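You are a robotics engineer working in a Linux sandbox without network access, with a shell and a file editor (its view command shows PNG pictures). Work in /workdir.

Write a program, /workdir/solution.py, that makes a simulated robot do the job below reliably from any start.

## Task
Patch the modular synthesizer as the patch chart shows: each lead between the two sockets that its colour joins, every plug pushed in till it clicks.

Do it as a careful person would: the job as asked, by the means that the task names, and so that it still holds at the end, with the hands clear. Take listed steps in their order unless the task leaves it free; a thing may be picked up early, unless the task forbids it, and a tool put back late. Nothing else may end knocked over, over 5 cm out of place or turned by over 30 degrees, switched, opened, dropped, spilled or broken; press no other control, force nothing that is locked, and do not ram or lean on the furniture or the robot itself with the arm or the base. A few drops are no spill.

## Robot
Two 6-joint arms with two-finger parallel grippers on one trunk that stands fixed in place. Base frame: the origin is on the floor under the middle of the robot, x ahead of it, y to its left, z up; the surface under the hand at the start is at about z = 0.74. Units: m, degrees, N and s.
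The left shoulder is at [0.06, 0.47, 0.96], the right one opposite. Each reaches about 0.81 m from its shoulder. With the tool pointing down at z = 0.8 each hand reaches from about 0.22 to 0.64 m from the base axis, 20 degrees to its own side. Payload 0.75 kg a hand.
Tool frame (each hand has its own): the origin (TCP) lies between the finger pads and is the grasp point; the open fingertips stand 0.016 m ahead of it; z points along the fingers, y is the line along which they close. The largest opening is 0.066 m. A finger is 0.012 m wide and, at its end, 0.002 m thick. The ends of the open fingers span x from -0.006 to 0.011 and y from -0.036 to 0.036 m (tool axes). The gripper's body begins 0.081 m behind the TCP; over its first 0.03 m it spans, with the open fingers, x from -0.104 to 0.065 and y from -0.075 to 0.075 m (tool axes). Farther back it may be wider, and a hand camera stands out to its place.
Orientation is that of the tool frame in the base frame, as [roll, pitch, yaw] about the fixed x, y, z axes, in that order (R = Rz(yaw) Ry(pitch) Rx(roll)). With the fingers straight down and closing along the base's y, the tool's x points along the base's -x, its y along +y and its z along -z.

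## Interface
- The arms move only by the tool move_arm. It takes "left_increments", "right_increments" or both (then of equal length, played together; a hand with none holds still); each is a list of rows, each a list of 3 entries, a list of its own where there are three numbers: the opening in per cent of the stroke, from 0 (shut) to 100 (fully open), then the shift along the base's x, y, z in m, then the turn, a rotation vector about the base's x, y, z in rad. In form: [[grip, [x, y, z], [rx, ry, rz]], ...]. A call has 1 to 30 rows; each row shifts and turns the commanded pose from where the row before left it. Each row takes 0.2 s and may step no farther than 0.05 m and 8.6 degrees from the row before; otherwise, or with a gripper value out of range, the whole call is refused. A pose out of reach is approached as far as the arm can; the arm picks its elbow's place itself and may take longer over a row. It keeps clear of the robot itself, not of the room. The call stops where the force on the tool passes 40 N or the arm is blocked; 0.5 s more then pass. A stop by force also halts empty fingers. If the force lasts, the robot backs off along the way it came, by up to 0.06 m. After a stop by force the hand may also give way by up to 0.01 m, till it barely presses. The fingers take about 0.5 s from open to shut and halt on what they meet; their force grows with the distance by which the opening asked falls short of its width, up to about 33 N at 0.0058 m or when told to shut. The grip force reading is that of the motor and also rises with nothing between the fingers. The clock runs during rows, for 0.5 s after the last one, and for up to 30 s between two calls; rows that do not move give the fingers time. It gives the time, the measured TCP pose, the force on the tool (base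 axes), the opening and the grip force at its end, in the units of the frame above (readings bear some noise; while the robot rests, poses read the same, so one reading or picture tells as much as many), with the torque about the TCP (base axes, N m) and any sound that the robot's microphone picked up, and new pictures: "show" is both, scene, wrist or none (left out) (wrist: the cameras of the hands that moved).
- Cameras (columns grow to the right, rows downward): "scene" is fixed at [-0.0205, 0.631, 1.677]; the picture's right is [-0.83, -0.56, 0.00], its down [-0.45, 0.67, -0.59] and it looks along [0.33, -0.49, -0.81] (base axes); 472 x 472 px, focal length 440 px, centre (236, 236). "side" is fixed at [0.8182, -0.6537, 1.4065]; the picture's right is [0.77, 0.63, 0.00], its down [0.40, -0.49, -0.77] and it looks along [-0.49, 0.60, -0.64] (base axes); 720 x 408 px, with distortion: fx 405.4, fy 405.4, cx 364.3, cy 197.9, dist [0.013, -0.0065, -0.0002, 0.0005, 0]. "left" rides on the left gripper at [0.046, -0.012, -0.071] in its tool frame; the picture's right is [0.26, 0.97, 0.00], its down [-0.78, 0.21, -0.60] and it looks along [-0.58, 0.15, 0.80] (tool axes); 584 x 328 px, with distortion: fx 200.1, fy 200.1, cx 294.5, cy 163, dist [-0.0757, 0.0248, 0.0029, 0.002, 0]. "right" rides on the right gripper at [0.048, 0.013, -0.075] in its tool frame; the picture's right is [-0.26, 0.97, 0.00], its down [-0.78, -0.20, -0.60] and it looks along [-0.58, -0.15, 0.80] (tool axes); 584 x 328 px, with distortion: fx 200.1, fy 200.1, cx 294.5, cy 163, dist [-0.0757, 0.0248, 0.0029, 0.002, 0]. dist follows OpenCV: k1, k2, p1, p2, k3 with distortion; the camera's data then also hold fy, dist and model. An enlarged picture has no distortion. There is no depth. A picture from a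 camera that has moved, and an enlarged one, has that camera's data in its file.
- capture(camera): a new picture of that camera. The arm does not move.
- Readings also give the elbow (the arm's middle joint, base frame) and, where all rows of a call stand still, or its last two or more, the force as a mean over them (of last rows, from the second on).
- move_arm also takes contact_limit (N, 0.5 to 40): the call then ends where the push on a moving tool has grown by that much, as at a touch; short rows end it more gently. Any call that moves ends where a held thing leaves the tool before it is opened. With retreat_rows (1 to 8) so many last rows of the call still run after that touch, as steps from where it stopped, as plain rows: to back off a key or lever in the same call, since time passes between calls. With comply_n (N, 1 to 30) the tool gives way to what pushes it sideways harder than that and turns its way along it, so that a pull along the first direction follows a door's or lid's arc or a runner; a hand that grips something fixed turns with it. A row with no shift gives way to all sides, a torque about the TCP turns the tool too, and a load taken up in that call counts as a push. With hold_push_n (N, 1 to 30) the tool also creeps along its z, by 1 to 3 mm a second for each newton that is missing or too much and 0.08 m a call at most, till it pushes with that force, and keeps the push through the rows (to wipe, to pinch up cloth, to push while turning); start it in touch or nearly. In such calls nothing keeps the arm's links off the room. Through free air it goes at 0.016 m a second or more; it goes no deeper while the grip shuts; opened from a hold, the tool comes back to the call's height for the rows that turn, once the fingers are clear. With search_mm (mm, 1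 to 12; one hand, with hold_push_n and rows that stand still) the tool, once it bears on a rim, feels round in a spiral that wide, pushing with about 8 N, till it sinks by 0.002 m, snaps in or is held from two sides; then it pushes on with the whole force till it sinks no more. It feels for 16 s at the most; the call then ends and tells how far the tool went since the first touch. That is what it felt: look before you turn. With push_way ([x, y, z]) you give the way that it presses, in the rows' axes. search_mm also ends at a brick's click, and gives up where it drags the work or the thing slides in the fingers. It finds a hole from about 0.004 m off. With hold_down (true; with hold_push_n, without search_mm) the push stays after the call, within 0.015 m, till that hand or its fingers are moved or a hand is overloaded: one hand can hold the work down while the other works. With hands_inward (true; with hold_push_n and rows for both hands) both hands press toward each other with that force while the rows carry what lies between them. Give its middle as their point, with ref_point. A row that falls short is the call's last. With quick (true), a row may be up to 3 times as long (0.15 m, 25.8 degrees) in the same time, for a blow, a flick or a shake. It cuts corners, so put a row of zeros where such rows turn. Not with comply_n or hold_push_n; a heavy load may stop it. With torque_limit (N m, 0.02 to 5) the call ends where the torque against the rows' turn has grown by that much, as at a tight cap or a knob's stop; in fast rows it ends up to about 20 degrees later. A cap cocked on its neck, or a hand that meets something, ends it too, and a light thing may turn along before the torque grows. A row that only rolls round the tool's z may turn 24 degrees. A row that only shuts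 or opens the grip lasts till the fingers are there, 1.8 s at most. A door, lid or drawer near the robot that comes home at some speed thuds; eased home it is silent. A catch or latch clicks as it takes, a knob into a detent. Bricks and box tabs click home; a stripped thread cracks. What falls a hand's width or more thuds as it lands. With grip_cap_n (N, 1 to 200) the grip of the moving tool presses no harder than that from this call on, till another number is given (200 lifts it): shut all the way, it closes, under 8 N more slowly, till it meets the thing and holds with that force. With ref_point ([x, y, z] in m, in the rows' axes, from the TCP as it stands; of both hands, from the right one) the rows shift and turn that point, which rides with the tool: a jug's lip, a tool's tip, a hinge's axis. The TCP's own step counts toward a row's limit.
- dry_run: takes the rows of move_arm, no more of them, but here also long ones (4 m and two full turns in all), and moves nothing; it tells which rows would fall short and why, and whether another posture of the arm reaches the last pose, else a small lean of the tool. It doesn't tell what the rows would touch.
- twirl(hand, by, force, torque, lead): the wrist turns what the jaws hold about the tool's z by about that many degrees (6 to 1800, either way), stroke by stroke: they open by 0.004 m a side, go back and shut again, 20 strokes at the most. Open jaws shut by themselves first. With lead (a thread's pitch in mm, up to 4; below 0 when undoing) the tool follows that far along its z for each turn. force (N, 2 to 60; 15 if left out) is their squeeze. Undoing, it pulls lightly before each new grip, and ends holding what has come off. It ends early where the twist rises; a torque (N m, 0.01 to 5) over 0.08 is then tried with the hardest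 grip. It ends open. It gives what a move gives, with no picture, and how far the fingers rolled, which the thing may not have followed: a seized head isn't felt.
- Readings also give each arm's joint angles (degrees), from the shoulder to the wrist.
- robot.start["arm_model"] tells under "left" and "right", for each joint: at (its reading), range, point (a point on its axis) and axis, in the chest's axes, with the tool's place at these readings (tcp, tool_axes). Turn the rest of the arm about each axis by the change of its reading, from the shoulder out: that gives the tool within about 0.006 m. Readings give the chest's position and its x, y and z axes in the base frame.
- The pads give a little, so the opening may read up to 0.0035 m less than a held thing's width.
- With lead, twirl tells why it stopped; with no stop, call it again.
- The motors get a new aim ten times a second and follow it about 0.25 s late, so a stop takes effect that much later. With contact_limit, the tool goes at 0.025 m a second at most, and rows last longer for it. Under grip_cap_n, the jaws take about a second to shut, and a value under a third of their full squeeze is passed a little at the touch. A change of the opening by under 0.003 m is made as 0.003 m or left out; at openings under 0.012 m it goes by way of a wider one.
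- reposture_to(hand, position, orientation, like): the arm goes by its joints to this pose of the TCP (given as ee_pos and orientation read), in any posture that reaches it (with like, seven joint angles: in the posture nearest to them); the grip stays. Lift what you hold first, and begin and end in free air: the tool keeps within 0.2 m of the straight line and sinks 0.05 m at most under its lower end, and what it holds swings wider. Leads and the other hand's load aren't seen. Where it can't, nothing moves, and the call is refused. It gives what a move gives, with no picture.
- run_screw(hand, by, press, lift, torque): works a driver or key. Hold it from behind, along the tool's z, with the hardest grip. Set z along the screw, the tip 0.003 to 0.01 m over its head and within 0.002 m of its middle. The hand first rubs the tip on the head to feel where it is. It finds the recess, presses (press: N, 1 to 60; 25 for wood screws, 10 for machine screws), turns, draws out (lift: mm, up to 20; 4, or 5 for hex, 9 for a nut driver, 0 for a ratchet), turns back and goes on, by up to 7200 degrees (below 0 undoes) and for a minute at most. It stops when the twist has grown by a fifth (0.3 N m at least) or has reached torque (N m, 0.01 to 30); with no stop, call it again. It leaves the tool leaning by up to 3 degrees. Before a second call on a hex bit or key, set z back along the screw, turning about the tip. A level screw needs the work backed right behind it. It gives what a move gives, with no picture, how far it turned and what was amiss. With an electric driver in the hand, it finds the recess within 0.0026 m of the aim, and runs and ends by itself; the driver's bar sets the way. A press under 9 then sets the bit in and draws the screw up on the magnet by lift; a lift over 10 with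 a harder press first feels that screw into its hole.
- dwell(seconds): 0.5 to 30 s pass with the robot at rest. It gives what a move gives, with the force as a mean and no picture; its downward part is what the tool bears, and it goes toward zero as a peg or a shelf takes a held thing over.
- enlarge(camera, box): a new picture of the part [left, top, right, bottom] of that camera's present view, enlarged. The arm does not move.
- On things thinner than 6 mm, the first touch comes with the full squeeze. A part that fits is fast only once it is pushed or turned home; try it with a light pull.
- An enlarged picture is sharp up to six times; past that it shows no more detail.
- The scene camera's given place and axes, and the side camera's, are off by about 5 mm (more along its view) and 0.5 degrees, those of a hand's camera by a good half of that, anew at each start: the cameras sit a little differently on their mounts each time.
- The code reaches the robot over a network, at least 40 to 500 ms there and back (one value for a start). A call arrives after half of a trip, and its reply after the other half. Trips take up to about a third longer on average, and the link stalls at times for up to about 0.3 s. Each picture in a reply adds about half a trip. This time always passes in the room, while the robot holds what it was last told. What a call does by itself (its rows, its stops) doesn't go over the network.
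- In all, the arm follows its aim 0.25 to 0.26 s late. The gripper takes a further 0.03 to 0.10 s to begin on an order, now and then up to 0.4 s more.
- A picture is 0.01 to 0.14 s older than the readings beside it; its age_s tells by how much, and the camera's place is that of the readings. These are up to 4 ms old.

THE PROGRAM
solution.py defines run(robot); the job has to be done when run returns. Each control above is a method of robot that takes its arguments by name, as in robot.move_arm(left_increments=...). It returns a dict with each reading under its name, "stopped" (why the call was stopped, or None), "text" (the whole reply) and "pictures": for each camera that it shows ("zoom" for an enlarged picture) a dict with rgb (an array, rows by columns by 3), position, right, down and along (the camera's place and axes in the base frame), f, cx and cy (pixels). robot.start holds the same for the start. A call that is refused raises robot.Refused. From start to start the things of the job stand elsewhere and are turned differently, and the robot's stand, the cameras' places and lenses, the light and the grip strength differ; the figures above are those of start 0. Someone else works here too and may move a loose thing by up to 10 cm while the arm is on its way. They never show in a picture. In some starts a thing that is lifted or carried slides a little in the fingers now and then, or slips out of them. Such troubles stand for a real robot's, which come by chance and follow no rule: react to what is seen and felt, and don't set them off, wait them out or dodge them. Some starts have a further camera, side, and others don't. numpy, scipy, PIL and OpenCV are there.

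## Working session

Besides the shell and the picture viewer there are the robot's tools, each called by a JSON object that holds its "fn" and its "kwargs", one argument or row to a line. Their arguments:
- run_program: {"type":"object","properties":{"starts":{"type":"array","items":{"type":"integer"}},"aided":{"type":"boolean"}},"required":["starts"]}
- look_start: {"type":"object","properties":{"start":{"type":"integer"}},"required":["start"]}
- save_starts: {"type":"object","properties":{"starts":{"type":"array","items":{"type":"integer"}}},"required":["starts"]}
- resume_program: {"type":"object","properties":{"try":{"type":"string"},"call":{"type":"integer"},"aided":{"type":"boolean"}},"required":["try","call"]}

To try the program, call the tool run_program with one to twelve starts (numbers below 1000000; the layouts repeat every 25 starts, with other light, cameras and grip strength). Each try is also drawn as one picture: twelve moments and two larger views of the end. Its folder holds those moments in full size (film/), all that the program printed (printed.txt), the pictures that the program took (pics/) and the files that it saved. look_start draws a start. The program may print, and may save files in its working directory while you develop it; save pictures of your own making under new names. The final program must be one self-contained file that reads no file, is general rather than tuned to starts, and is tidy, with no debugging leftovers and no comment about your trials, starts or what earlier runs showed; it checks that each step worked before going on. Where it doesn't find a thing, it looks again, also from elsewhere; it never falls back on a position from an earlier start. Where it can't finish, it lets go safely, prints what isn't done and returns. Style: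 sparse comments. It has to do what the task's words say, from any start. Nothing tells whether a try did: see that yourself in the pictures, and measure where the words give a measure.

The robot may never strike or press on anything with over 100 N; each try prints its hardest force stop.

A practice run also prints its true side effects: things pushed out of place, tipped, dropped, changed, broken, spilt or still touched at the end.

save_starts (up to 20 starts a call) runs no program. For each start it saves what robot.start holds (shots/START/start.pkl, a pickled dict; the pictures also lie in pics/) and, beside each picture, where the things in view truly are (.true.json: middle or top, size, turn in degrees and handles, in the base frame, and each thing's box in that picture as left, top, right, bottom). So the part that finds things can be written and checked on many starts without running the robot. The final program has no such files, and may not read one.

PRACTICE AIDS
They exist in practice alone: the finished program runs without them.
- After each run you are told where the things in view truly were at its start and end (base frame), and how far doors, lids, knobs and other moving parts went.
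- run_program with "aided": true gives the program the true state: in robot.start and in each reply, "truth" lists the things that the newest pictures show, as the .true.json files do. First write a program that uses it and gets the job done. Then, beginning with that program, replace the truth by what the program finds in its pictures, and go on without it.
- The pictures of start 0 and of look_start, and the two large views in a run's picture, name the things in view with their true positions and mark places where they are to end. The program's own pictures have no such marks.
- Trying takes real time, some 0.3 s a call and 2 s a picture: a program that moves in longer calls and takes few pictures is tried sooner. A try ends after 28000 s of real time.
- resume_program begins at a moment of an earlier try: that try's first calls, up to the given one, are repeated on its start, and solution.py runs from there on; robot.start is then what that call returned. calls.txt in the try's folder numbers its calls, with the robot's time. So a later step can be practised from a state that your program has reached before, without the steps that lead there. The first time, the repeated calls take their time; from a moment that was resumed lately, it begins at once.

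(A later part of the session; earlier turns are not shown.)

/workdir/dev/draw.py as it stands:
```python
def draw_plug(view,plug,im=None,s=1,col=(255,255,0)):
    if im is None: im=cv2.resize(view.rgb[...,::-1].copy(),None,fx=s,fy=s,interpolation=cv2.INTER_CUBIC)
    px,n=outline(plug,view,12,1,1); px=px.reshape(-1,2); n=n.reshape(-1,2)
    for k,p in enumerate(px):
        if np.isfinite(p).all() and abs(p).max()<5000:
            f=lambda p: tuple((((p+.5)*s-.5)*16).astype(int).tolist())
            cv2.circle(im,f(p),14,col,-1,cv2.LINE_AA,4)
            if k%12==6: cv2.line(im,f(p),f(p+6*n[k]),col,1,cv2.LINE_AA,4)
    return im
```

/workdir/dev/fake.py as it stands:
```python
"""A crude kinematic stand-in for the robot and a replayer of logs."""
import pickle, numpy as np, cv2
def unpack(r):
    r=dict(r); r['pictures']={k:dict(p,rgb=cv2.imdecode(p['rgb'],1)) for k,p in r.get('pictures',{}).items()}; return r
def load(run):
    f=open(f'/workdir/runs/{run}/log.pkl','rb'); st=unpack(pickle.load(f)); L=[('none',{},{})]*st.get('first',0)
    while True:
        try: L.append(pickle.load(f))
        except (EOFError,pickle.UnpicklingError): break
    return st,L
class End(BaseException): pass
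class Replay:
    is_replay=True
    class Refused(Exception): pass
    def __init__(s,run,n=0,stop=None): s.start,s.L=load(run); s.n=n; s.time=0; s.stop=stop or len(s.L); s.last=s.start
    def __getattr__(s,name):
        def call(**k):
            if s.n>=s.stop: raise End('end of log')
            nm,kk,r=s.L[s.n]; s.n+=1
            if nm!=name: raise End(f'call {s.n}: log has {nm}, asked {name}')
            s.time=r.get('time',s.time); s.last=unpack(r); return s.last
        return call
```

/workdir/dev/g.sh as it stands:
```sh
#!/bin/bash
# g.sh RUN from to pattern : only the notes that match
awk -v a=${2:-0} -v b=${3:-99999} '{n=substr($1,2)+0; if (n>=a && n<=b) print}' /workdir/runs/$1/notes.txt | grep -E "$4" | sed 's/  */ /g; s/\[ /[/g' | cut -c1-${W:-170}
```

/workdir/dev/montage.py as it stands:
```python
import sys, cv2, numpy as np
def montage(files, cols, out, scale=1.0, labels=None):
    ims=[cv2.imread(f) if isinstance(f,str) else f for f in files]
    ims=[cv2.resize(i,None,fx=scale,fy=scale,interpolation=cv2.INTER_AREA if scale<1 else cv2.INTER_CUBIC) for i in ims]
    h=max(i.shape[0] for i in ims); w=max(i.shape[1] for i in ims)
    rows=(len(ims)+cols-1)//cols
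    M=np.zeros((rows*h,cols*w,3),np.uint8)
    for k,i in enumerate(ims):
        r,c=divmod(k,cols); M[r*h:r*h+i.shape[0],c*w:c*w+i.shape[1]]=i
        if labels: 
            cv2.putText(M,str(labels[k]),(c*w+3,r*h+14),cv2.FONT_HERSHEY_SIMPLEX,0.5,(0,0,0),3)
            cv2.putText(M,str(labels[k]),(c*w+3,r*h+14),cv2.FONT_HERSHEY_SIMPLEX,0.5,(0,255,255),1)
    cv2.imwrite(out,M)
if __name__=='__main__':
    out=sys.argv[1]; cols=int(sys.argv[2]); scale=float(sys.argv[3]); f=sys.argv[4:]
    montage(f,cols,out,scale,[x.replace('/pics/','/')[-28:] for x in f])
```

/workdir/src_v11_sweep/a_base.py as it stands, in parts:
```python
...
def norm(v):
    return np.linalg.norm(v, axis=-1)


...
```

{"fn": "run_program", "kwargs": {
  "starts": [313,314,316,317,318,320,321,322,324,305,306,310],
  "aided": true
}}

```text
start 313: the program ran to its end; ended at 1093 s after 528 calls; force stops 0; side effects: none; picture: runs/036_start313/film.png
truly, at the start (base frame, m): red synthesizer lead middle [0.407, -0.203, 0.743]; red synthesizer plug middle [0.547, -0.154, 0.747], turned 101.0 degrees; red synthesizer plug middle [0.555, -0.198, 0.747], turned 101.0 degrees; yellow synthesizer lead middle [0.488, 0.452, 0.743]; yellow synthesizer plug middle [0.635, 0.425, 0.747], turned 70.0 degrees; yellow synthesizer plug middle [0.619, 0.383, 0.747], turned 72.0 degrees; blue synthesizer lead middle [0.3, -0.335, 0.743]; blue synthesizer plug middle [0.429, -0.262, 0.747], turned 111.0 degrees; blue synthesizer plug middle [0.445, -0.303, 0.747], turned 111.0 degrees; green synthesizer lead middle [0.396, 0.494, 0.744]; green synthesizer plug middle [0.513, 0.582, 0.747], turned 120.0 degrees; green synthesizer plug middle [0.54, 0.537, 0.747], turned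 107.0 degrees; orange synthesizer lead middle [0.28, 0.294, 0.743]; orange synthesizer plug middle [0.391, 0.393, 0.747], turned 123.0 degrees; orange synthesizer plug middle [0.415, 0.356, 0.747], turned 123.0 degrees; modular amplifier knob middle [0.532, -0.03, 0.807], turned to -0.0 degrees (shut -135.0, open 135.0)
truly, at the end (base frame, m): red synthesizer lead middle [0.547, 0.132, 0.841]; red synthesizer plug middle [0.508, 0.171, 0.808], turned -150.0 degrees; red synthesizer plug middle [0.513, 0.236, 0.808], turned 135.0 degrees; yellow synthesizer lead middle [0.536, 0.182, 0.84]; yellow synthesizer plug middle [0.497, 0.039, 0.809], turned -17.0 degrees; yellow synthesizer plug middle [0.468, 0.24, 0.808], turned 170.0 degrees; blue synthesizer lead middle [0.423, 0.077, 0.842]; blue synthesizer plug middle [0.502, 0.105, 0.808], turned -158.0 degrees; blue synthesizer plug middle [0.416, 0.178, 0.808], turned 127.0 degrees; green synthesizer lead middle [0.375, 0.041, 0.855]; green synthesizer plug middle [0.491, -0.027, 0.808], turned -18.0 degrees; green synthesizer plug middle [0.41, 0.113, 0.808], turned -167.0 degrees; orange synthesizer lead middle [0.383, 0.022, 0.897]; orange synthesizer plug middle [0.451, 0.043, 0.808], turned -11.0 degrees; orange synthesizer plug middle [0.445, -0.023, 0.808], turned -143.0 degrees; modular keys knob middle [0.554, 0.233, 0.807], turned to 0.0 degrees (shut -135.0, open 135.0)
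truly, parts that move: modular amplifier knob turns from -135 (shut) to 135 (open) degrees: -0 at the start, -0 to -0 on the way, 0 at the end; modular keys knob turns from -135 (shut) to 135 (open) degrees: -0 at the start, -0 to -0 on the way, 0 at the end; modular oscillator knob turns from -135 (shut) to 135 (open) degrees: -0 at the start, -0 to -0 on the way, 0 at the end; modular envelope knob turns from -135 (shut) to 135 (open) degrees: -0 at the start, -0 to -0 on the way, 0 at the end; modular filter knob turns from -135 (shut) to 135 (open) degrees: -0 at the start, -0 to -0 on the way, 0 at the end
All leads are patched.
time 1092.5

start 314: the program ran to its end; ended at 1282 s after 519 calls; force stops 0; side effects: none; picture: runs/036_start314/film.png
truly, at the start (base frame, m): red synthesizer lead middle [0.311, -0.316, 0.743]; red synthesizer plug middle [0.455, -0.353, 0.747], turned 67.0 degrees; red synthesizer plug middle [0.438, -0.394, 0.747], turned 67.0 degrees; yellow synthesizer lead middle [0.415, 0.251, 0.743]; yellow synthesizer plug middle [0.557, 0.289, 0.747], turned 100.0 degrees; yellow synthesizer plug middle [0.564, 0.246, 0.747], turned 97.0 degrees; blue synthesizer lead middle [0.412, -0.479, 0.743]; blue synthesizer plug middle [0.561, -0.468, 0.747], turned 86.0 degrees; blue synthesizer plug middle [0.557, -0.512, 0.747], turned 86.0 degrees; green synthesizer lead middle [0.3, 0.334, 0.743]; green synthesizer plug middle [0.439, 0.386, 0.747], turned 102.0 degrees; green synthesizer plug middle [0.448, 0.343, 0.747], turned 102.0 degrees; orange synthesizer lead middle [0.331, 0.179, 0.743]; orange synthesizer plug middle [0.478, 0.207, 0.747], turned 94.0 degrees; orange synthesizer plug middle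 [0.478, 0.162, 0.747], turned 90.0 degrees; modular keys knob middle [0.483, 0.048, 0.807], turned to -0.0 degrees (shut -135.0, open 135.0)
truly, at the end (base frame, m): red synthesizer lead middle [0.393, 0.008, 0.847]; red synthesizer plug middle [0.444, 0.036, 0.808], turned -30.0 degrees; red synthesizer plug middle [0.462, -0.027, 0.808], turned -167.0 degrees; yellow synthesizer lead middle [0.384, -0.06, 0.865]; yellow synthesizer plug middle [0.499, -0.154, 0.808], turned -22.0 degrees; yellow synthesizer plug middle [0.4, 0.024, 0.808], turned 150.0 degrees; blue synthesizer lead middle [0.385, -0.142, 0.847]; blue synthesizer plug middle [0.374, -0.052, 0.808], turned 123.0 degrees; blue synthesizer plug middle [0.48, -0.09, 0.808], turned 42.0 degrees; green synthesizer lead middle [0.44, -0.168, 0.833]; green synthesizer plug middle [0.392, -0.116, 0.808], turned 12.0 degrees; green synthesizer plug middle [0.517, -0.217, 0.808], turned -161.0 degrees; orange synthesizer lead middle [0.396, -0.194, 0.897]; orange synthesizer plug middle [0.454, -0.167, 0.808], turned -4.0 degrees; orange synthesizer plug middle [0.473, -0.23, 0.808], turned -133.0 degrees; modular amplifier knob middle [0.556, -0.206, 0.807], turned to -0.0 degrees (shut -135.0, open 135.0)
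truly, parts that move: modular keys knob turns from -135 (shut) to 135 (open) degrees: -0 at the start, -0 to -0 on the way, -0 at the end; modular amplifier knob turns from -135 (shut) to 135 (open) degrees: -0 at the start, -0 to -0 on the way, -0 at the end; modular oscillator knob turns from -135 (shut) to 135 (open) degrees: -0 at the start, -0 to -0 on the way, -0 at the end; modular envelope knob turns from -135 (shut) to 135 (open) degrees: -0 at the start, -0 to -0 on the way, -0 at the end; modular filter knob turns from -135 (shut) to 135 (open) degrees: -0 at the start, -0 to -0 on the way, -0 at the end
All leads are patched.
time 1281.2

start 316: the program ran to its end; ended at 1149 s after 528 calls; force stops 0; side effects: none; picture: runs/036_start316/film.png
truly, at the start (base frame, m): red synthesizer lead middle [0.466, -0.267, 0.743]; red synthesizer plug middle [0.589, -0.182, 0.747], turned 118.0 degrees; red synthesizer plug middle [0.605, -0.22, 0.747], turned 112.0 degrees; yellow synthesizer lead middle [0.324, 0.317, 0.742]; yellow synthesizer plug middle [0.433, 0.417, 0.747], turned 124.0 degrees; yellow synthesizer plug middle [0.458, 0.381, 0.747], turned 124.0 degrees; blue synthesizer lead middle [0.499, -0.306, 0.744]; blue synthesizer plug middle [0.652, -0.294, 0.747], turned 91.0 degrees; blue synthesizer plug middle [0.638, -0.336, 0.747], turned 92.0 degrees; green synthesizer lead middle [0.493, 0.549, 0.743]; green synthesizer plug middle [0.635, 0.506, 0.747], turned 65.0 degrees; green synthesizer plug middle [0.616, 0.466, 0.747], turned 65.0 degrees; orange synthesizer lead middle [0.465, 0.368, 0.748]; orange synthesizer plug middle [0.611, 0.364, 0.747], turned 81.0 degrees; orange synthesizer plug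 middle [0.604, 0.321, 0.747], turned 81.0 degrees; modular synthesizer middle [0.532, 0.063, 0.771], turned -86.0 degrees
truly, at the end (base frame, m): red synthesizer lead middle [0.529, 0.1, 0.872]; red synthesizer plug middle [0.545, 0.196, 0.808], turned -5.0 degrees; red synthesizer plug middle [0.55, 0.13, 0.808], turned -157.0 degrees; yellow synthesizer lead middle [0.483, 0.084, 0.839]; yellow synthesizer plug middle [0.558, -0.001, 0.808], turned -19.0 degrees; yellow synthesizer plug middle [0.5, 0.193, 0.808], turned -16.0 degrees; blue synthesizer lead middle [0.454, 0.074, 0.828]; blue synthesizer plug middle [0.458, 0.124, 0.808], turned 2.0 degrees; blue synthesizer plug middle [0.554, 0.065, 0.808], turned -145.0 degrees; green synthesizer lead middle [0.555, 0.064, 0.87]; green synthesizer plug middle [0.563, -0.067, 0.808], turned 75.0 degrees; green synthesizer plug middle [0.462, 0.059, 0.808], turned -10.0 degrees; orange synthesizer lead middle [0.553, 0.037, 0.873]; orange synthesizer plug middle [0.516, -0.07, 0.808], turned 76.0 degrees; orange synthesizer plug middle [0.512, -0.004, 0.808], turned -17.0 degrees; modular keys knob middle [0.586, 0.199, 0.807], turned to -0.0 degrees (shut -135.0, open 135.0)
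truly, parts that move: modular keys knob turns from -135 (shut) to 135 (open) degrees: -0 at the start, -0 to -0 on the way, -0 at the end; modular oscillator knob turns from -135 (shut) to 135 (open) degrees: -0 at the start, -0 to -0 on the way, -0 at the end; modular amplifier knob turns from -135 (shut) to 135 (open) degrees: -0 at the start, -0 to -0 on the way, -0 at the end; modular envelope knob turns from -135 (shut) to 135 (open) degrees: -0 at the start, -0 to -0 on the way, -0 at the end; modular filter knob turns from -135 (shut) to 135 (open) degrees: -0 at the start, -0 to -0 on the way, 0 at the end
All leads are patched.
time 1148.4

start 317: the program ran to its end; ended at 1224 s after 567 calls; force stops 0; side effects: none; picture: runs/036_start317/film.png
truly, at the start (base frame, m): red synthesizer lead middle [0.367, -0.388, 0.743]; red synthesizer plug middle [0.51, -0.346, 0.747], turned 98.0 degrees; red synthesizer plug middle [0.516, -0.39, 0.747], turned 98.0 degrees; yellow synthesizer lead middle [0.435, 0.24, 0.743]; yellow synthesizer plug middle [0.58, 0.273, 0.747], turned 94.0 degrees; yellow synthesizer plug middle [0.583, 0.229, 0.747], turned 94.0 degrees; blue synthesizer lead middle [0.491, -0.464, 0.743]; blue synthesizer plug middle [0.635, -0.426, 0.747], turned 97.0 degrees; blue synthesizer plug middle [0.64, -0.469, 0.747], turned 97.0 degrees; green synthesizer lead middle [0.29, 0.354, 0.743]; green synthesizer plug middle [0.428, 0.41, 0.747], turned 103.0 degrees; green synthesizer plug middle [0.438, 0.367, 0.747], turned 103.0 degrees; orange synthesizer lead middle [0.401, 0.132, 0.743]; orange synthesizer plug middle [0.539, 0.187, 0.747], turned 103.0 degrees; orange synthesizer plug middle [0.549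, 0.144, 0.747], turned 103.0 degrees; modular envelope knob middle [0.483, -0.185, 0.807], turned to -0.0 degrees (shut -135.0, open 135.0)
truly, at the end (base frame, m): red synthesizer lead middle [0.513, -0.087, 0.842]; red synthesizer plug middle [0.473, -0.047, 0.809], turned -170.0 degrees; red synthesizer plug middle [0.488, 0.017, 0.808], turned 89.0 degrees; yellow synthesizer lead middle [0.379, -0.044, 0.842]; yellow synthesizer plug middle [0.443, 0.028, 0.808], turned 84.0 degrees; yellow synthesizer plug middle [0.443, -0.176, 0.808], turned -6.0 degrees; blue synthesizer lead middle [0.362, -0.114, 0.827]; blue synthesizer plug middle [0.458, -0.111, 0.809], turned 117.0 degrees; blue synthesizer plug middle [0.383, -0.026, 0.808], turned 110.0 degrees; green synthesizer lead middle [0.349, -0.19, 0.838]; green synthesizer plug middle [0.368, -0.09, 0.808], turned -6.0 degrees; green synthesizer plug middle [0.428, -0.24, 0.808], turned -180.0 degrees; orange synthesizer lead middle [0.325, -0.168, 0.892]; orange synthesizer plug middle [0.383, -0.229, 0.808], turned 100.0 degrees; orange synthesizer plug middle [0.398, -0.165, 0.808], turned 110.0 degrees; modular amplifier knob middle [0.468, -0.249, 0.807], turned to 0.0 degrees (shut -135.0, open 135.0)
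truly, parts that move: modular envelope knob turns from -135 (shut) to 135 (open) degrees: -0 at the start, -0 to -0 on the way, 0 at the end; modular amplifier knob turns from -135 (shut) to 135 (open) degrees: -0 at the start, -0 to -0 on the way, 0 at the end; modular oscillator knob turns from -135 (shut) to 135 (open) degrees: -0 at the start, -0 to -0 on the way, 0 at the end; modular filter knob turns from -135 (shut) to 135 (open) degrees: -0 at the start, -0 to -0 on the way, 0 at the end; modular keys knob turns from -135 (shut) to 135 (open) degrees: 0 at the start, 0 to 0 on the way, 0 at the end
All leads are patched.
time 1223.5

start 318: the program ran to its end; ended at 1105 s after 531 calls; force stops 0; side effects: none; picture: runs/036_start318/film.png
truly, at the start (base frame, m): red synthesizer lead middle [0.339, -0.255, 0.743]; red synthesizer plug middle [0.485, -0.231, 0.747], turned 91.0 degrees; red synthesizer plug middle [0.486, -0.275, 0.747], turned 91.0 degrees; yellow synthesizer lead middle [0.285, 0.355, 0.743]; yellow synthesizer plug middle [0.432, 0.377, 0.747], turned 90.0 degrees; yellow synthesizer plug middle [0.432, 0.333, 0.747], turned 90.0 degrees; blue synthesizer lead middle [0.351, -0.441, 0.743]; blue synthesizer plug middle [0.48, -0.367, 0.747], turned 111.0 degrees; blue synthesizer plug middle [0.496, -0.408, 0.747], turned 111.0 degrees; green synthesizer lead middle [0.518, 0.319, 0.743]; green synthesizer plug middle [0.619, 0.429, 0.747], turned 129.0 degrees; green synthesizer plug middle [0.645, 0.394, 0.747], turned 129.0 degrees; orange synthesizer lead middle [0.416, 0.227, 0.744]; orange synthesizer plug middle [0.555, 0.281, 0.748], turned 104.0 degrees; orange synthesizer plug middle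 [0.564, 0.236, 0.747], turned 102.0 degrees; modular envelope knob middle [0.552, -0.071, 0.807], turned to -0.0 degrees (shut -135.0, open 135.0)
truly, at the end (base frame, m): red synthesizer lead middle [0.517, 0.033, 0.867]; red synthesizer plug middle [0.557, 0.131, 0.808], turned -12.0 degrees; red synthesizer plug middle [0.542, 0.067, 0.808], turned -158.0 degrees; yellow synthesizer lead middle [0.571, 0.069, 0.845]; yellow synthesizer plug middle [0.512, -0.061, 0.808], turned -30.0 degrees; yellow synthesizer plug middle [0.512, 0.142, 0.808], turned -174.0 degrees; blue synthesizer lead middle [0.563, 0.04, 0.843]; blue synthesizer plug middle [0.452, 0.088, 0.808], turned -122.0 degrees; blue synthesizer plug middle [0.527, 0.003, 0.808], turned -163.0 degrees; green synthesizer lead middle [0.412, -0.073, 0.832]; green synthesizer plug middle [0.437, 0.024, 0.808], turned -16.0 degrees; green synthesizer plug middle [0.496, -0.126, 0.808], turned 95.0 degrees; orange synthesizer lead middle [0.407, -0.06, 0.911]; orange synthesizer plug middle [0.467, -0.051, 0.808], turned -22.0 degrees; orange synthesizer plug middle [0.452, -0.115, 0.808], turned -178.0 degrees; modular amplifier knob middle [0.536, -0.135, 0.807], turned to 0.0 degrees (shut -135.0, open 135.0)
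truly, parts that move: modular envelope knob turns from -135 (shut) to 135 (open) degrees: -0 at the start, -0 to -0 on the way, 0 at the end; modular amplifier knob turns from -135 (shut) to 135 (open) degrees: -0 at the start, -0 to -0 on the way, 0 at the end; modular oscillator knob turns from -135 (shut) to 135 (open) degrees: -0 at the start, -0 to -0 on the way, 0 at the end; modular keys knob turns from -135 (shut) to 135 (open) degrees: -0 at the start, -0 to -0 on the way, -0 at the end; modular filter knob turns from -135 (shut) to 135 (open) degrees: -0 at the start, -0 to -0 on the way, 0 at the end
orange lead: the left hand missed the plug
All leads are patched.
time 1104.5

start 320: the program ran to its end; ended at 1084 s after 526 calls; force stops 0; side effects: none; picture: runs/036_start320/film.png
truly, at the start (base frame, m): red synthesizer lead middle [0.328, -0.27, 0.743]; red synthesizer plug middle [0.463, -0.209, 0.747], turned 106.0 degrees; red synthesizer plug middle [0.475, -0.251, 0.747], turned 106.0 degrees; yellow synthesizer lead middle [0.46, 0.4, 0.745]; yellow synthesizer plug middle [0.602, 0.437, 0.747], turned 98.0 degrees; yellow synthesizer plug middle [0.609, 0.396, 0.747], turned 94.0 degrees; blue synthesizer lead middle [0.509, -0.291, 0.743]; blue synthesizer plug middle [0.642, -0.223, 0.747], turned 109.0 degrees; blue synthesizer plug middle [0.656, -0.265, 0.747], turned 109.0 degrees; green synthesizer lead middle [0.546, 0.526, 0.743]; green synthesizer plug middle [0.694, 0.531, 0.747], turned 83.0 degrees; green synthesizer plug middle [0.689, 0.487, 0.747], turned 83.0 degrees; orange synthesizer lead middle [0.485, 0.377, 0.743]; orange synthesizer plug middle [0.623, 0.321, 0.747], turned 60.0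 degrees; orange synthesizer plug middle [0.6, 0.283, 0.747], turned 61.0 degrees; modular synthesizer middle [0.496, 0.046, 0.771], turned -95.0 degrees
truly, at the end (base frame, m): red synthesizer lead middle [0.568, 0.07, 0.858]; red synthesizer plug middle [0.523, 0.11, 0.808], turned -156.0 degrees; red synthesizer plug middle [0.529, 0.176, 0.808], turned 120.0 degrees; yellow synthesizer lead middle [0.569, 0.109, 0.872]; yellow synthesizer plug middle [0.512, -0.021, 0.808], turned -24.0 degrees; yellow synthesizer plug middle [0.483, 0.18, 0.808], turned 126.0 degrees; blue synthesizer lead middle [0.532, 0.093, 0.835]; blue synthesizer plug middle [0.431, 0.118, 0.808], turned 161.0 degrees; blue synthesizer plug middle [0.517, 0.044, 0.808], turned 132.0 degrees; green synthesizer lead middle [0.429, -0.041, 0.837]; green synthesizer plug middle [0.506, -0.087, 0.808], turned 13.0 degrees; green synthesizer plug middle [0.426, 0.052, 0.809], turned -56.0 degrees; orange synthesizer lead middle [0.508, 0.018, 0.887]; orange synthesizer plug middle [0.46, -0.083, 0.808], turned 71.0 degrees; orange synthesizer plug middle [0.466, -0.018, 0.808], turned -15.0 degrees; modular keys knob middle [0.57, 0.172, 0.807], turned to 0.0 degrees (shut -135.0, open 135.0)
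truly, parts that move: modular keys knob turns from -135 (shut) to 135 (open) degrees: -0 at the start, -0 to -0 on the way, 0 at the end; modular oscillator knob turns from -135 (shut) to 135 (open) degrees: -0 at the start, -0 to -0 on the way, 0 at the end; modular amplifier knob turns from -135 (shut) to 135 (open) degrees: -0 at the start, -0 to -0 on the way, 0 at the end; modular envelope knob turns from -135 (shut) to 135 (open) degrees: -0 at the start, -0 to -0 on the way, 0 at the end; modular filter knob turns from -135 (shut) to 135 (open) degrees: -0 at the start, -0 to -0 on the way, -0 at the end
All leads are patched.
time 1083.9

start 321: the program ran to its end; ended at 1202 s after 488 calls; force stops 0; side effects: none; picture: runs/036_start321/film.png
truly, at the start (base frame, m): red synthesizer lead middle [0.415, -0.371, 0.743]; red synthesizer plug middle [0.561, -0.349, 0.747], turned 90.0 degrees; red synthesizer plug middle [0.562, -0.393, 0.747], turned 90.0 degrees; yellow synthesizer lead middle [0.365, 0.203, 0.743]; yellow synthesizer plug middle [0.498, 0.265, 0.747], turned 107.0 degrees; yellow synthesizer plug middle [0.512, 0.224, 0.747], turned 100.0 degrees; blue synthesizer lead middle [0.393, -0.438, 0.743]; blue synthesizer plug middle [0.541, -0.449, 0.747], turned 77.0 degrees; blue synthesizer plug middle [0.531, -0.492, 0.747], turned 77.0 degrees; green synthesizer lead middle [0.48, 0.387, 0.743]; green synthesizer plug middle [0.624, 0.35, 0.747], turned 67.0 degrees; green synthesizer plug middle [0.607, 0.309, 0.747], turned 67.0 degrees; orange synthesizer lead middle [0.385, 0.121, 0.746]; orange synthesizer plug middle [0.528, 0.157, 0.747], turned -77.0 degrees; orange synthesizer plug middle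 [0.528, 0.106, 0.747], turned -101.0 degrees; modular keys knob middle [0.447, 0.05, 0.807], turned to -0.0 degrees (shut -135.0, open 135.0)
truly, at the end (base frame, m): red synthesizer lead middle [0.359, -0.017, 0.843]; red synthesizer plug middle [0.408, 0.035, 0.808], turned -57.0 degrees; red synthesizer plug middle [0.432, -0.027, 0.808], turned -170.0 degrees; yellow synthesizer lead middle [0.358, -0.069, 0.837]; yellow synthesizer plug middle [0.479, -0.15, 0.808], turned -32.0 degrees; yellow synthesizer plug middle [0.365, 0.018, 0.808], turned -169.0 degrees; blue synthesizer lead middle [0.348, -0.083, 0.838]; blue synthesizer plug middle [0.346, -0.06, 0.808], turned -16.0 degrees; blue synthesizer plug middle [0.456, -0.088, 0.808], turned -169.0 degrees; green synthesizer lead middle [0.475, -0.094, 0.847]; green synthesizer plug middle [0.503, -0.211, 0.808], turned 50.0 degrees; green synthesizer plug middle [0.37, -0.121, 0.808], turned -40.0 degrees; orange synthesizer lead middle [0.506, -0.142, 0.863]; orange synthesizer plug middle [0.437, -0.166, 0.808], turned 117.0 degrees; orange synthesizer plug middle [0.46, -0.228, 0.809], turned -160.0 degrees; modular amplifier knob middle [0.542, -0.197, 0.807], turned to -0.0 degrees (shut -135.0, open 135.0)
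truly, parts that move: modular keys knob turns from -135 (shut) to 135 (open) degrees: -0 at the start, -0 to -0 on the way, -0 at the end; modular envelope knob turns from -135 (shut) to 135 (open) degrees: -0 at the start, -0 to -0 on the way, -0 at the end; modular amplifier knob turns from -135 (shut) to 135 (open) degrees: -0 at the start, -0 to -0 on the way, -0 at the end; modular oscillator knob turns from -135 (shut) to 135 (open) degrees: -0 at the start, -0 to -0 on the way, -0 at the end; modular filter knob turns from -135 (shut) to 135 (open) degrees: -0 at the start, -0 to -0 on the way, 0 at the end
All leads are patched.
time 1201.8

start 322: the program ran to its end; ended at 1124 s after 512 calls; force stops 0; side effects: none; picture: runs/036_start322/film.png
truly, at the start (base frame, m): red synthesizer lead middle [0.356, -0.296, 0.744]; red synthesizer plug middle [0.5, -0.251, 0.747], turned 98.0 degrees; red synthesizer plug middle [0.5, -0.292, 0.747], turned 102.0 degrees; yellow synthesizer lead middle [0.304, 0.247, 0.743]; yellow synthesizer plug middle [0.405, 0.356, 0.747], turned 128.0 degrees; yellow synthesizer plug middle [0.433, 0.321, 0.747], turned 128.0 degrees; blue synthesizer lead middle [0.412, -0.36, 0.744]; blue synthesizer plug middle [0.554, -0.363, 0.747], turned 81.0 degrees; blue synthesizer plug middle [0.558, -0.41, 0.747], turned 79.0 degrees; green synthesizer lead middle [0.441, 0.465, 0.743]; green synthesizer plug middle [0.59, 0.47, 0.747], turned 84.0 degrees; green synthesizer plug middle [0.585, 0.427, 0.747], turned 84.0 degrees; orange synthesizer lead middle [0.398, 0.316, 0.747]; orange synthesizer plug middle [0.544, 0.31, 0.747], turned 78.0 degrees; orange synthesizer plug middle [0.535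, 0.267, 0.747], turned 78.0 degrees; modular amplifier knob middle [0.525, -0.129, 0.807], turned to -0.0 degrees (shut -135.0, open 135.0)
truly, at the end (base frame, m): red synthesizer lead middle [0.545, 0.032, 0.841]; red synthesizer plug middle [0.509, 0.073, 0.808], turned -158.0 degrees; red synthesizer plug middle [0.517, 0.138, 0.808], turned 118.0 degrees; yellow synthesizer lead middle [0.546, 0.078, 0.842]; yellow synthesizer plug middle [0.493, -0.058, 0.808], turned -27.0 degrees; yellow synthesizer plug middle [0.471, 0.144, 0.808], turned 163.0 degrees; blue synthesizer lead middle [0.418, -0.016, 0.83]; blue synthesizer plug middle [0.501, 0.007, 0.808], turned -176.0 degrees; blue synthesizer plug middle [0.418, 0.084, 0.808], turned 112.0 degrees; green synthesizer lead middle [0.504, 0.005, 0.861]; green synthesizer plug middle [0.485, -0.124, 0.808], turned 80.0 degrees; green synthesizer plug middle [0.409, 0.019, 0.808], turned -12.0 degrees; orange synthesizer lead middle [0.429, -0.022, 0.896]; orange synthesizer plug middle [0.447, -0.053, 0.808], turned -18.0 degrees; orange synthesizer plug middle [0.439, -0.118, 0.808], turned 172.0 degrees; modular amplifier knob middle [0.525, -0.129, 0.807], turned to -0.0 degrees (shut -135.0, open 135.0)
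truly, parts that move: modular amplifier knob turns from -135 (shut) to 135 (open) degrees: -0 at the start, -0 to -0 on the way, -0 at the end; modular oscillator knob turns from -135 (shut) to 135 (open) degrees: -0 at the start, -0 to -0 on the way, -0 at the end; modular keys knob turns from -135 (shut) to 135 (open) degrees: -0 at the start, -0 to -0 on the way, -0 at the end; modular envelope knob turns from -135 (shut) to 135 (open) degrees: -0 at the start, -0 to -0 on the way, -0 at the end; modular filter knob turns from -135 (shut) to 135 (open) degrees: -0 at the start, -0 to -0 on the way, 0 at the end
All leads are patched.
time 1124.0

start 324: the program ran to its end; ended at 1108 s after 525 calls; force stops 0; side effects: none; picture: runs/036_start324/film.png
truly, at the start (base frame, m): red synthesizer lead middle [0.38, -0.39, 0.744]; red synthesizer plug middle [0.513, -0.324, 0.747], turned 109.0 degrees; red synthesizer plug middle [0.526, -0.366, 0.747], turned 106.0 degrees; yellow synthesizer lead middle [0.466, 0.236, 0.743]; yellow synthesizer plug middle [0.595, 0.269, 0.747], turned 117.0 degrees; yellow synthesizer plug middle [0.615, 0.23, 0.747], turned 117.0 degrees; blue synthesizer lead middle [0.282, -0.403, 0.743]; blue synthesizer plug middle [0.427, -0.436, 0.748], turned 73.0 degrees; blue synthesizer plug middle [0.411, -0.477, 0.747], turned 68.0 degrees; green synthesizer lead middle [0.326, 0.351, 0.743]; green synthesizer plug middle [0.46, 0.415, 0.747], turned 107.0 degrees; green synthesizer plug middle [0.473, 0.374, 0.747], turned 107.0 degrees; orange synthesizer lead middle [0.352, 0.194, 0.743]; orange synthesizer plug middle [0.498, 0.215, 0.747], turned 90.0 degrees; orange synthesizer plug middle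 [0.498, 0.171, 0.747], turned 90.0 degrees; modular keys knob middle [0.516, 0.037, 0.807], turned to -0.0 degrees (shut -135.0, open 135.0)
truly, at the end (base frame, m): red synthesizer lead middle [0.513, -0.06, 0.846]; red synthesizer plug middle [0.476, 0.041, 0.808], turned -75.0 degrees; red synthesizer plug middle [0.47, -0.025, 0.808], turned 14.0 degrees; yellow synthesizer lead middle [0.368, -0.038, 0.849]; yellow synthesizer plug middle [0.458, -0.157, 0.808], turned -1.0 degrees; yellow synthesizer plug middle [0.43, 0.045, 0.808], turned 157.0 degrees; blue synthesizer lead middle [0.356, -0.064, 0.834]; blue synthesizer plug middle [0.378, -0.017, 0.808], turned 81.0 degrees; blue synthesizer plug middle [0.464, -0.091, 0.808], turned -173.0 degrees; green synthesizer lead middle [0.37, -0.183, 0.84]; green synthesizer plug middle [0.372, -0.083, 0.808], turned 2.0 degrees; green synthesizer plug middle [0.452, -0.222, 0.808], turned -176.0 degrees; orange synthesizer lead middle [0.337, -0.168, 0.856]; orange synthesizer plug middle [0.412, -0.153, 0.808], turned 6.0 degrees; orange synthesizer plug middle [0.406, -0.218, 0.808], turned -132.0 degrees; modular amplifier knob middle [0.493, -0.226, 0.807], turned to -0.0 degrees (shut -135.0, open 135.0)
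truly, parts that move: modular keys knob turns from -135 (shut) to 135 (open) degrees: -0 at the start, -0 to -0 on the way, -0 at the end; modular envelope knob turns from -135 (shut) to 135 (open) degrees: -0 at the start, -0 to -0 on the way, -0 at the end; modular amplifier knob turns from -135 (shut) to 135 (open) degrees: -0 at the start, -0 to -0 on the way, -0 at the end; modular oscillator knob turns from -135 (shut) to 135 (open) degrees: -0 at the start, -0 to -0 on the way, -0 at the end; modular filter knob turns from -135 (shut) to 135 (open) degrees: -0 at the start, -0 to -0 on the way, -0 at the end
blue lead: the right hand missed the plug
All leads are patched.
time 1107.8

start 305: the program ran to its end; ended at 1083 s after 526 calls; force stops 1, the hardest at 40 N; side effects: none; picture: runs/036_start305/film.png
truly, at the start (base frame, m): red synthesizer lead middle [0.441, -0.269, 0.743]; red synthesizer plug middle [0.589, -0.256, 0.747], turned 87.0 degrees; red synthesizer plug middle [0.586, -0.3, 0.747], turned 87.0 degrees; yellow synthesizer lead middle [0.534, 0.315, 0.743]; yellow synthesizer plug middle [0.666, 0.336, 0.747], turned 112.0 degrees; yellow synthesizer plug middle [0.682, 0.295, 0.747], turned 112.0 degrees; blue synthesizer lead middle [0.511, -0.397, 0.743]; blue synthesizer plug middle [0.657, -0.367, 0.747], turned 93.0 degrees; blue synthesizer plug middle [0.659, -0.411, 0.747], turned 93.0 degrees; green synthesizer lead middle [0.398, 0.481, 0.743]; green synthesizer plug middle [0.543, 0.515, 0.747], turned 95.0 degrees; green synthesizer plug middle [0.547, 0.471, 0.747], turned 95.0 degrees; orange synthesizer lead middle [0.442, 0.187, 0.743]; orange synthesizer plug middle [0.551,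 0.288, 0.747], turned 124.0 degrees; orange synthesizer plug middle [0.576, 0.251, 0.747], turned 124.0 degrees; modular synthesizer middle [0.504, -0.013, 0.771], turned -77.0 degrees
truly, at the end (base frame, m): red synthesizer lead middle [0.543, 0.019, 0.85]; red synthesizer plug middle [0.51, 0.057, 0.808], turned -157.0 degrees; red synthesizer plug middle [0.496, 0.121, 0.81], turned 118.0 degrees; yellow synthesizer lead middle [0.431, 0.002, 0.831]; yellow synthesizer plug middle [0.54, -0.072, 0.808], turned -46.0 degrees; yellow synthesizer plug middle [0.451, 0.111, 0.808], turned -131.0 degrees; blue synthesizer lead middle [0.46, -0.058, 0.832]; blue synthesizer plug middle [0.421, 0.036, 0.808], turned -92.0 degrees; blue synthesizer plug middle [0.525, -0.008, 0.808], turned 140.0 degrees; green synthesizer lead middle [0.449, -0.132, 0.838]; green synthesizer plug middle [0.435, -0.028, 0.808], turned -21.0 degrees; green synthesizer plug middle [0.554, -0.137, 0.808], turned 175.0 degrees; orange synthesizer lead middle [0.488, -0.039, 0.868]; orange synthesizer plug middle [0.495, -0.082, 0.808], turned -27.0 degrees; orange synthesizer plug middle [0.509, -0.147, 0.808], turned 177.0 degrees; modular keys knob middle [0.536, 0.13, 0.807], turned to -0.0 degrees (shut -135.0, open 135.0)
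truly, parts that move: modular keys knob turns from -135 (shut) to 135 (open) degrees: -0 at the start, -0 to -0 on the way, -0 at the end; modular oscillator knob turns from -135 (shut) to 135 (open) degrees: -0 at the start, -0 to -0 on the way, -0 at the end; modular envelope knob turns from -135 (shut) to 135 (open) degrees: -0 at the start, -0 to -0 on the way, -0 at the end; modular amplifier knob turns from -135 (shut) to 135 (open) degrees: -0 at the start, -0 to -0 on the way, -0 at the end; modular filter knob turns from -135 (shut) to 135 (open) degrees: -0 at the start, -0 to -0 on the way, -0 at the end
green lead: the right arm fell short: stopped in row 12 (right hand): the force on the tool passed its limit at 40 N (the readings are from after the stop); the commanded pose is now the measured one
orange lead: the left hand missed the plug
All leads are patched.
time 1082.8

start 306: the program ran to its end; ended at 1170 s after 570 calls; force stops 0; side effects: none; picture: runs/036_start306/film.png
truly, at the start (base frame, m): red synthesizer lead middle [0.3, -0.117, 0.743]; red synthesizer plug middle [0.445, -0.148, 0.747], turned 69.0 degrees; red synthesizer plug middle [0.429, -0.189, 0.747], turned 69.0 degrees; yellow synthesizer lead middle [0.401, 0.402, 0.743]; yellow synthesizer plug middle [0.529, 0.477, 0.747], turned 112.0 degrees; yellow synthesizer plug middle [0.545, 0.436, 0.747], turned 112.0 degrees; blue synthesizer lead middle [0.481, -0.075, 0.743]; blue synthesizer plug middle [0.621, -0.123, 0.747], turned 63.0 degrees; blue synthesizer plug middle [0.601, -0.163, 0.747], turned 63.0 degrees; green synthesizer lead middle [0.406, 0.649, 0.743]; green synthesizer plug middle [0.552, 0.621, 0.747], turned 70.0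 degrees; green synthesizer plug middle [0.537, 0.579, 0.747], turned 70.0 degrees; orange synthesizer lead middle [0.3, 0.361, 0.744]; orange synthesizer plug middle [0.448, 0.368, 0.748], turned 86.0 degrees; orange synthesizer plug middle [0.444, 0.324, 0.747], turned 84.0 degrees; modular amplifier knob middle [0.558, -0.018, 0.807], turned to -0.0 degrees (shut -135.0, open 135.0)
truly, at the end (base frame, m): red synthesizer lead middle [0.486, 0.144, 0.862]; red synthesizer plug middle [0.494, 0.237, 0.808], turned 20.0 degrees; red synthesizer plug middle [0.504, 0.172, 0.808], turned -144.0 degrees; yellow synthesizer lead middle [0.444, 0.144, 0.832]; yellow synthesizer plug middle [0.449, 0.231, 0.808], turned 96.0 degrees; yellow synthesizer plug middle [0.524, 0.042, 0.808], turned -10.0 degrees; blue synthesizer lead middle [0.523, 0.108, 0.843]; blue synthesizer plug middle [0.514, 0.107, 0.809], turned -119.0 degrees; blue synthesizer plug middle [0.413, 0.158, 0.809], turned 67.0 degrees; green synthesizer lead middle [0.521, 0.106, 0.869]; green synthesizer plug middle [0.534, -0.023, 0.808], turned 70.0 degrees; green synthesizer plug middle [0.423, 0.093, 0.809], turned -9.0 degrees; orange synthesizer lead middle [0.436, 0.005, 0.922]; orange synthesizer plug middle [0.479, 0.035, 0.808], turned -19.0 degrees; orange synthesizer plug middle [0.489, -0.03, 0.808], turned -170.0 degrees; modular keys knob middle [0.535, 0.244, 0.807], turned to 0.0 degrees (shut -135.0, open 135.0)
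truly, parts that move: modular amplifier knob turns from -135 (shut) to 135 (open) degrees: -0 at the start, -0 to -0 on the way, 0 at the end; modular keys knob turns from -135 (shut) to 135 (open) degrees: -0 at the start, -0 to -0 on the way, 0 at the end; modular oscillator knob turns from -135 (shut) to 135 (open) degrees: -0 at the start, -0 to -0 on the way, 0 at the end; modular envelope knob turns from -135 (shut) to 135 (open) degrees: -0 at the start, -0 to -0 on the way, 0 at the end; modular filter knob turns from -135 (shut) to 135 (open) degrees: 0 at the start, 0 to 0 on the way, 0 at the end
All leads are patched.
time 1170.2

start 310: the program ran to its end; ended at 1072 s after 534 calls; force stops 0; side effects: none; picture: runs/036_start310/film.png
truly, at the start (base frame, m): red synthesizer lead middle [0.451, -0.266, 0.743]; red synthesizer plug middle [0.597, -0.244, 0.747], turned 90.0 degrees; red synthesizer plug middle [0.597, -0.289, 0.747], turned 90.0 degrees; yellow synthesizer lead middle [0.285, 0.329, 0.743]; yellow synthesizer plug middle [0.428, 0.368, 0.747], turned 97.0 degrees; yellow synthesizer plug middle [0.433, 0.325, 0.747], turned 97.0 degrees; blue synthesizer lead middle [0.41, -0.434, 0.743]; blue synthesizer plug middle [0.533, -0.351, 0.747], turned 115.0 degrees; blue synthesizer plug middle [0.552, -0.391, 0.747], turned 115.0 degrees; green synthesizer lead middle [0.355, 0.421, 0.743]; green synthesizer plug middle [0.491, 0.479, 0.747], turned 105.0 degrees; green synthesizer plug middle [0.502, 0.436, 0.747], turned 105.0 degrees; orange synthesizer lead middle [0.402, 0.297, 0.743]; orange synthesizer plug middle [0.551, 0.316, 0.747], turned 71.0 degrees; orange synthesizer plug middle [0.537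, 0.274, 0.747], turned 71.0 degrees; modular synthesizer middle [0.51, 0.0, 0.771], turned -90.0 degrees
truly, at the end (base frame, m): red synthesizer lead middle [0.574, 0.031, 0.84]; red synthesizer plug middle [0.532, 0.066, 0.808], turned -156.0 degrees; red synthesizer plug middle [0.532, 0.132, 0.809], turned 119.0 degrees; yellow synthesizer lead middle [0.5, 0.057, 0.847]; yellow synthesizer plug middle [0.486, 0.132, 0.808], turned 42.0 degrees; yellow synthesizer plug middle [0.533, -0.066, 0.808], turned -23.0 degrees; blue synthesizer lead middle [0.454, -0.036, 0.833]; blue synthesizer plug middle [0.532, 0.0, 0.808], turned -168.0 degrees; blue synthesizer plug middle [0.44, 0.066, 0.808], turned 106.0 degrees; green synthesizer lead middle [0.535, -0.001, 0.863]; green synthesizer plug middle [0.533, -0.132, 0.808], turned 81.0 degrees; green synthesizer plug middle [0.44, 0.0, 0.809], turned -15.0 degrees; orange synthesizer lead middle [0.511, -0.023, 0.888]; orange synthesizer plug middle [0.487, -0.132, 0.808], turned 49.0 degrees; orange synthesizer plug middle [0.487, -0.066, 0.809], turned -18.0 degrees; modular amplifier knob middle [0.574, -0.132, 0.807], turned to -0.0 degrees (shut -135.0, open 135.0)
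truly, parts that move: modular amplifier knob turns from -135 (shut) to 135 (open) degrees: -0 at the start, -0 to -0 on the way, -0 at the end; modular keys knob turns from -135 (shut) to 135 (open) degrees: -0 at the start, -0 to -0 on the way, -0 at the end; modular oscillator knob turns from -135 (shut) to 135 (open) degrees: -0 at the start, -0 to -0 on the way, -0 at the end; modular envelope knob turns from -135 (shut) to 135 (open) degrees: -0 at the start, -0 to -0 on the way, -0 at the end; modular filter knob turns from -135 (shut) to 135 (open) degrees: -0 at the start, -0 to -0 on the way, -0 at the end
All leads are patched.
time 1072.2
```

```bash
cd /workdir/dev; W=170 ./g.sh 036_start305 0 600 'stands|CONFIRM|TROUBLE|SLIP|rebound' | cut -c1-150 | head -60
```

```text
[78 188s] rebound 0.40 12
[107 250s] rebound 0.41 17
[164 368s] rebound 0.41 17
[194 432s] rebound 0.40 17
[254 555s] rebound 0.30 17
[285 619s] rebound 0.12 17
[340 737s] rebound 0.27 17
[369 799s] rebound 0.38 17
[372 804s] TROUBLE the right arm fell short: stopped in row 12 (right hand): the force on the tool passed its limit at 40 N (the readings are from aft
[374 806s] SLIP OUT [0.51 -0.86 0. ]
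[389 832s] TROUBLE the left hand missed the plug
[452 966s] rebound 0.27 23
[482 1031s] rebound 0.17 17
[489 1043s] stands (2, 0) [0.2 -0.12 -0.44] 1.49 False
[490 1043s] stands (1, 2) [0.08 -0.01 -0.65] 1.64 False
[491 1043s] stands (1, 0) [-0.03 0.04 -0.18] 1.42 False
[492 1043s] stands (0, 0) [-0.02 0.08 -1.95] 1.68 False
[493 1043s] stands (0, 1) [-0.13 0.16 -0.32] 1.56 False
[494 1043s] stands (2, 2) [0.32 -0.06 -0.62] 1.60 False
[496 1047s] stands (2, 0) [0.19 -0.04 -0.31] 1.47 False
[497 1047s] stands (1, 2) [0.21 0.07 -0.62] 1.46 False
[498 1047s] stands (1, 0) [-0.02 0.04 -0.86] 1.63 False
[499 1047s] stands (0, 0) [-0.1 0.13 -2.82] 1.46 False
[500 1047s] stands (0, 1) [-0.06 0.05 -5.61] 0.38 False
[501 1047s] stands (2, 2) [0.1 0.02 -0.54] 1.22 False
[504 1056s] stands (2, 0) [0.01 -0.01 -0.35] 1.09 False
[505 1056s] stands (3, 0) [0. -0.06 1.38] 1.56 False
[506 1056s] stands (2, 2) [0.14 0.11 -2.52] 1.39 False
[507 1056s] stands (4, 0) [-0.01 -0.08 4.15] 0.41 False
[508 1056s] stands (3, 1) [-0.03 -0.13 -0.54] 1.48 False
[509 1056s] stands (4, 1) [0.01 -0.02 0.06] 1.38 False
[511 1061s] stands (2, 0) [0.16 0.11 4.39] 0.56 False
[512 1061s] stands (3, 0) [0.05 0.02 2.23] 1.27 False
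[513 1061s] stands (2, 2) [0.39 0.08 0.88] 1.34 False
[514 1061s] stands (4, 0) [-0.02 -0.16 -0.57] 1.43 False
[515 1061s] stands (3, 1) [-0. -0.04 -0.46] 1.50 False
[516 1061s] stands (4, 1) [0.06 0.03 -1.01] 1.01 False
[518 1067s] stands (3, 1) [0.01 -0.21 -0.57] 1.45 False
[520 1071s] stands (3, 1) [-0.15 -0.13 -0.21] 1.65 False
[520 1071s] CONFIRM (3, 1) False
[522 1075s] stands (4, 1) [0.03 -0.17 -0.27] 1.64 False
[524 1079s] stands (4, 1) [0.16 0.08 0.07] 1.56 False
[524 1079s] CONFIRM (4, 1) False
```

```bash
cd /workdir/dev; for r in ../runs/036_*; do echo -n "$(basename $r | cut -c10-) "; grep -B12 "CONFIRM" $r/notes.txt | grep -E "stands|CONFIRM" | tail -6 | sed -E 's/^\[[0-9]+ [0-9]+s\] //' | awk '/stands/{gsub(/[\[\]]/,""); printf "(%s,%s) ", $6,$7} /CONFIRM/{printf "%s%s=%s | ", $2,$3,$4}'; echo; done
```

```text
305 (-0.57,1.45) (-0.21,1.65) (3,1)=False | (-0.27,1.64) (0.07,1.56) (4,1)=False | 
306 (0.17,1.74) (-0.17,1.58) (3,1)=False | (-0.09,1.51) (-0.43,1.59) (1,0)=False | 
310 (-1.2,1.67) (-0.53,1.44) (2,2)=False | (-1.37,1.64) (-0.56,1.65) (3,1)=False | 
313 (-1.49,1.34) (-0.81,1.33) (3,0)=False | (-0.37,1.59) (-0.46,1.50) (1,0)=False | 
314 (1.41,1.51) (-0.51,1.08) (0,1)=False | (1.67,1.43) (0.09,1.65) (4,0)=False | 
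316 (-0.46,1.72) (-0.55,1.53) (3,1)=False | (-0.16,1.69) (-0.4,1.28) (2,0)=False | 
317 (-0.5,1.63) (-0.64,1.41) (4,1)=False | (-0.52,1.24) (0.5,1.09) (2,2)=False | 
318 (-0.25,1.64) (-0.58,1.52) (4,1)=False | (-0.12,1.61) (-0.69,1.74) (1,0)=False | 
320 (0.04,1.66) (-0.6,1.49) (4,1)=False | (-0.11,1.68) (0.33,1.58) (0,1)=False | 
321 (-0.98,1.47) (-0.81,1.77) (0,0)=False | (-0.19,1.26) (-0.2,1.37) (2,0)=False | 
322 (-0.07,1.65) (-0.84,1.48) (4,1)=False | (0.53,1.71) (0.01,1.57) (0,1)=False | 
324 (0.41,1.71) (-0.08,1.24) (3,0)=False | (0.03,1.69) (-0.2,1.23) (2,0)=False | 
```

```bash
cd /workdir/dev; export OMP_NUM_THREADS=1; cat > tz.py <<'E'
from lib import *
run=sys.argv[1]; x,y=map(float,sys.argv[2:4])
st,L=load(run); last=None
for i,(n,k,r) in enumerate(L,1):
    tr=r.get('truth')
    if not tr: continue
    things=tr if isinstance(tr,list) else sum([v if isinstance(v,list) else v.get('things',[]) for v in tr.values()],[])
    for t in things:
        if 'plug' in t['name'] and norm(np.array(t.get('middle',t.get('center',[0,0,0]))[:2])-[x,y])<0.012:
            m=tuple(t['middle'])
            if m!=last: print(i,m,end='; '); last=m
E
python3 tz.py 036_start305 0.496 0.121 2>&1 | tail -5 | cut -c1-1500; echo; W=150 ./g.sh 036_start305 180 196 'press|rebound|down' | cut -c1-130;  W=150 ./g.sh 036_start305 366 378 '.' | cut -c1-170
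```

```text
[189 418s] down [0.07 0.13 28.45] [1.2 0.8 2.5]
[190 421s] press 2.50 [-0.79 0.41 22.2 ] [4.4 -2.9 2.3] 3
[191 424s] press 7 [-2.08 1.16 14.44] [-1.7 0.8 5.8] 3
[192 427s] press 12 [-0.54 0.7 10.63] [-3.4 2. 15.6] 3
[193 430s] press 17 [-1.06 0.99 1.44] [4.2 -3.9 15. ] 4
[194 432s] rebound 0.40 17
[366 791s] press 7 [-0.71 -1. 10.85] [-1.5 -1.2 7.4] 7
[367 794s] press 12 [-0.36 -0.93 5.22] [3.2 1.3 12.1] 7
[368 797s] # None ['heard: snap']
[368 797s] press 17 [0.13 -0.67 -0.79] [4.2 2.3 19.1] 8
[369 799s] rebound 0.38 17
[371 801s] miss right [2.81 -1.51 4.19] [0.03 -0.39 -0.26 0.55 0.34 -0.66] [7.6 4.3 -1.3]
[372 804s] # stopped in row 12 (right hand): the force on the tool passed its limit at 40 N (the readings are from after the stop); the commanded pose
[372 804s] TROUBLE the right arm fell short: stopped in row 12 (right hand): the force on the tool passed its limit at 40 N (the readings are from aft
[374 806s] SLIP OUT [0.51 -0.86 0. ]
[375 807s] # None ['stops so far: 1, the hardest at 40 N']
[375 807s] miss right [-2.1 0.69 -3.62] [0.02 0.49 -0.14 -0.31 0.39 0.3 ] [2. 0.3 2.3]
[376 811s] # None ['stops so far: 1, the hardest at 40 N']
[376 811s] miss right [0.06 1.52 -1.23] [0.14 0.26 -0.26 -0.98 0.12 0.43] [-8.3 -2.9 -0.3]
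[377 814s] # None ['stops so far: 1, the hardest at 40 N']
[377 814s] miss right [-0.58 0.33 2.41] [-0.01 -0.36 0.16 -0.1 0.12 -0.04] [-0.2 -0.5 -4.2]
[377 814s] checkpoint
[378 815s] resync right [0.02 -0.06 0.03 -0.08 0.02 -0.04]
```

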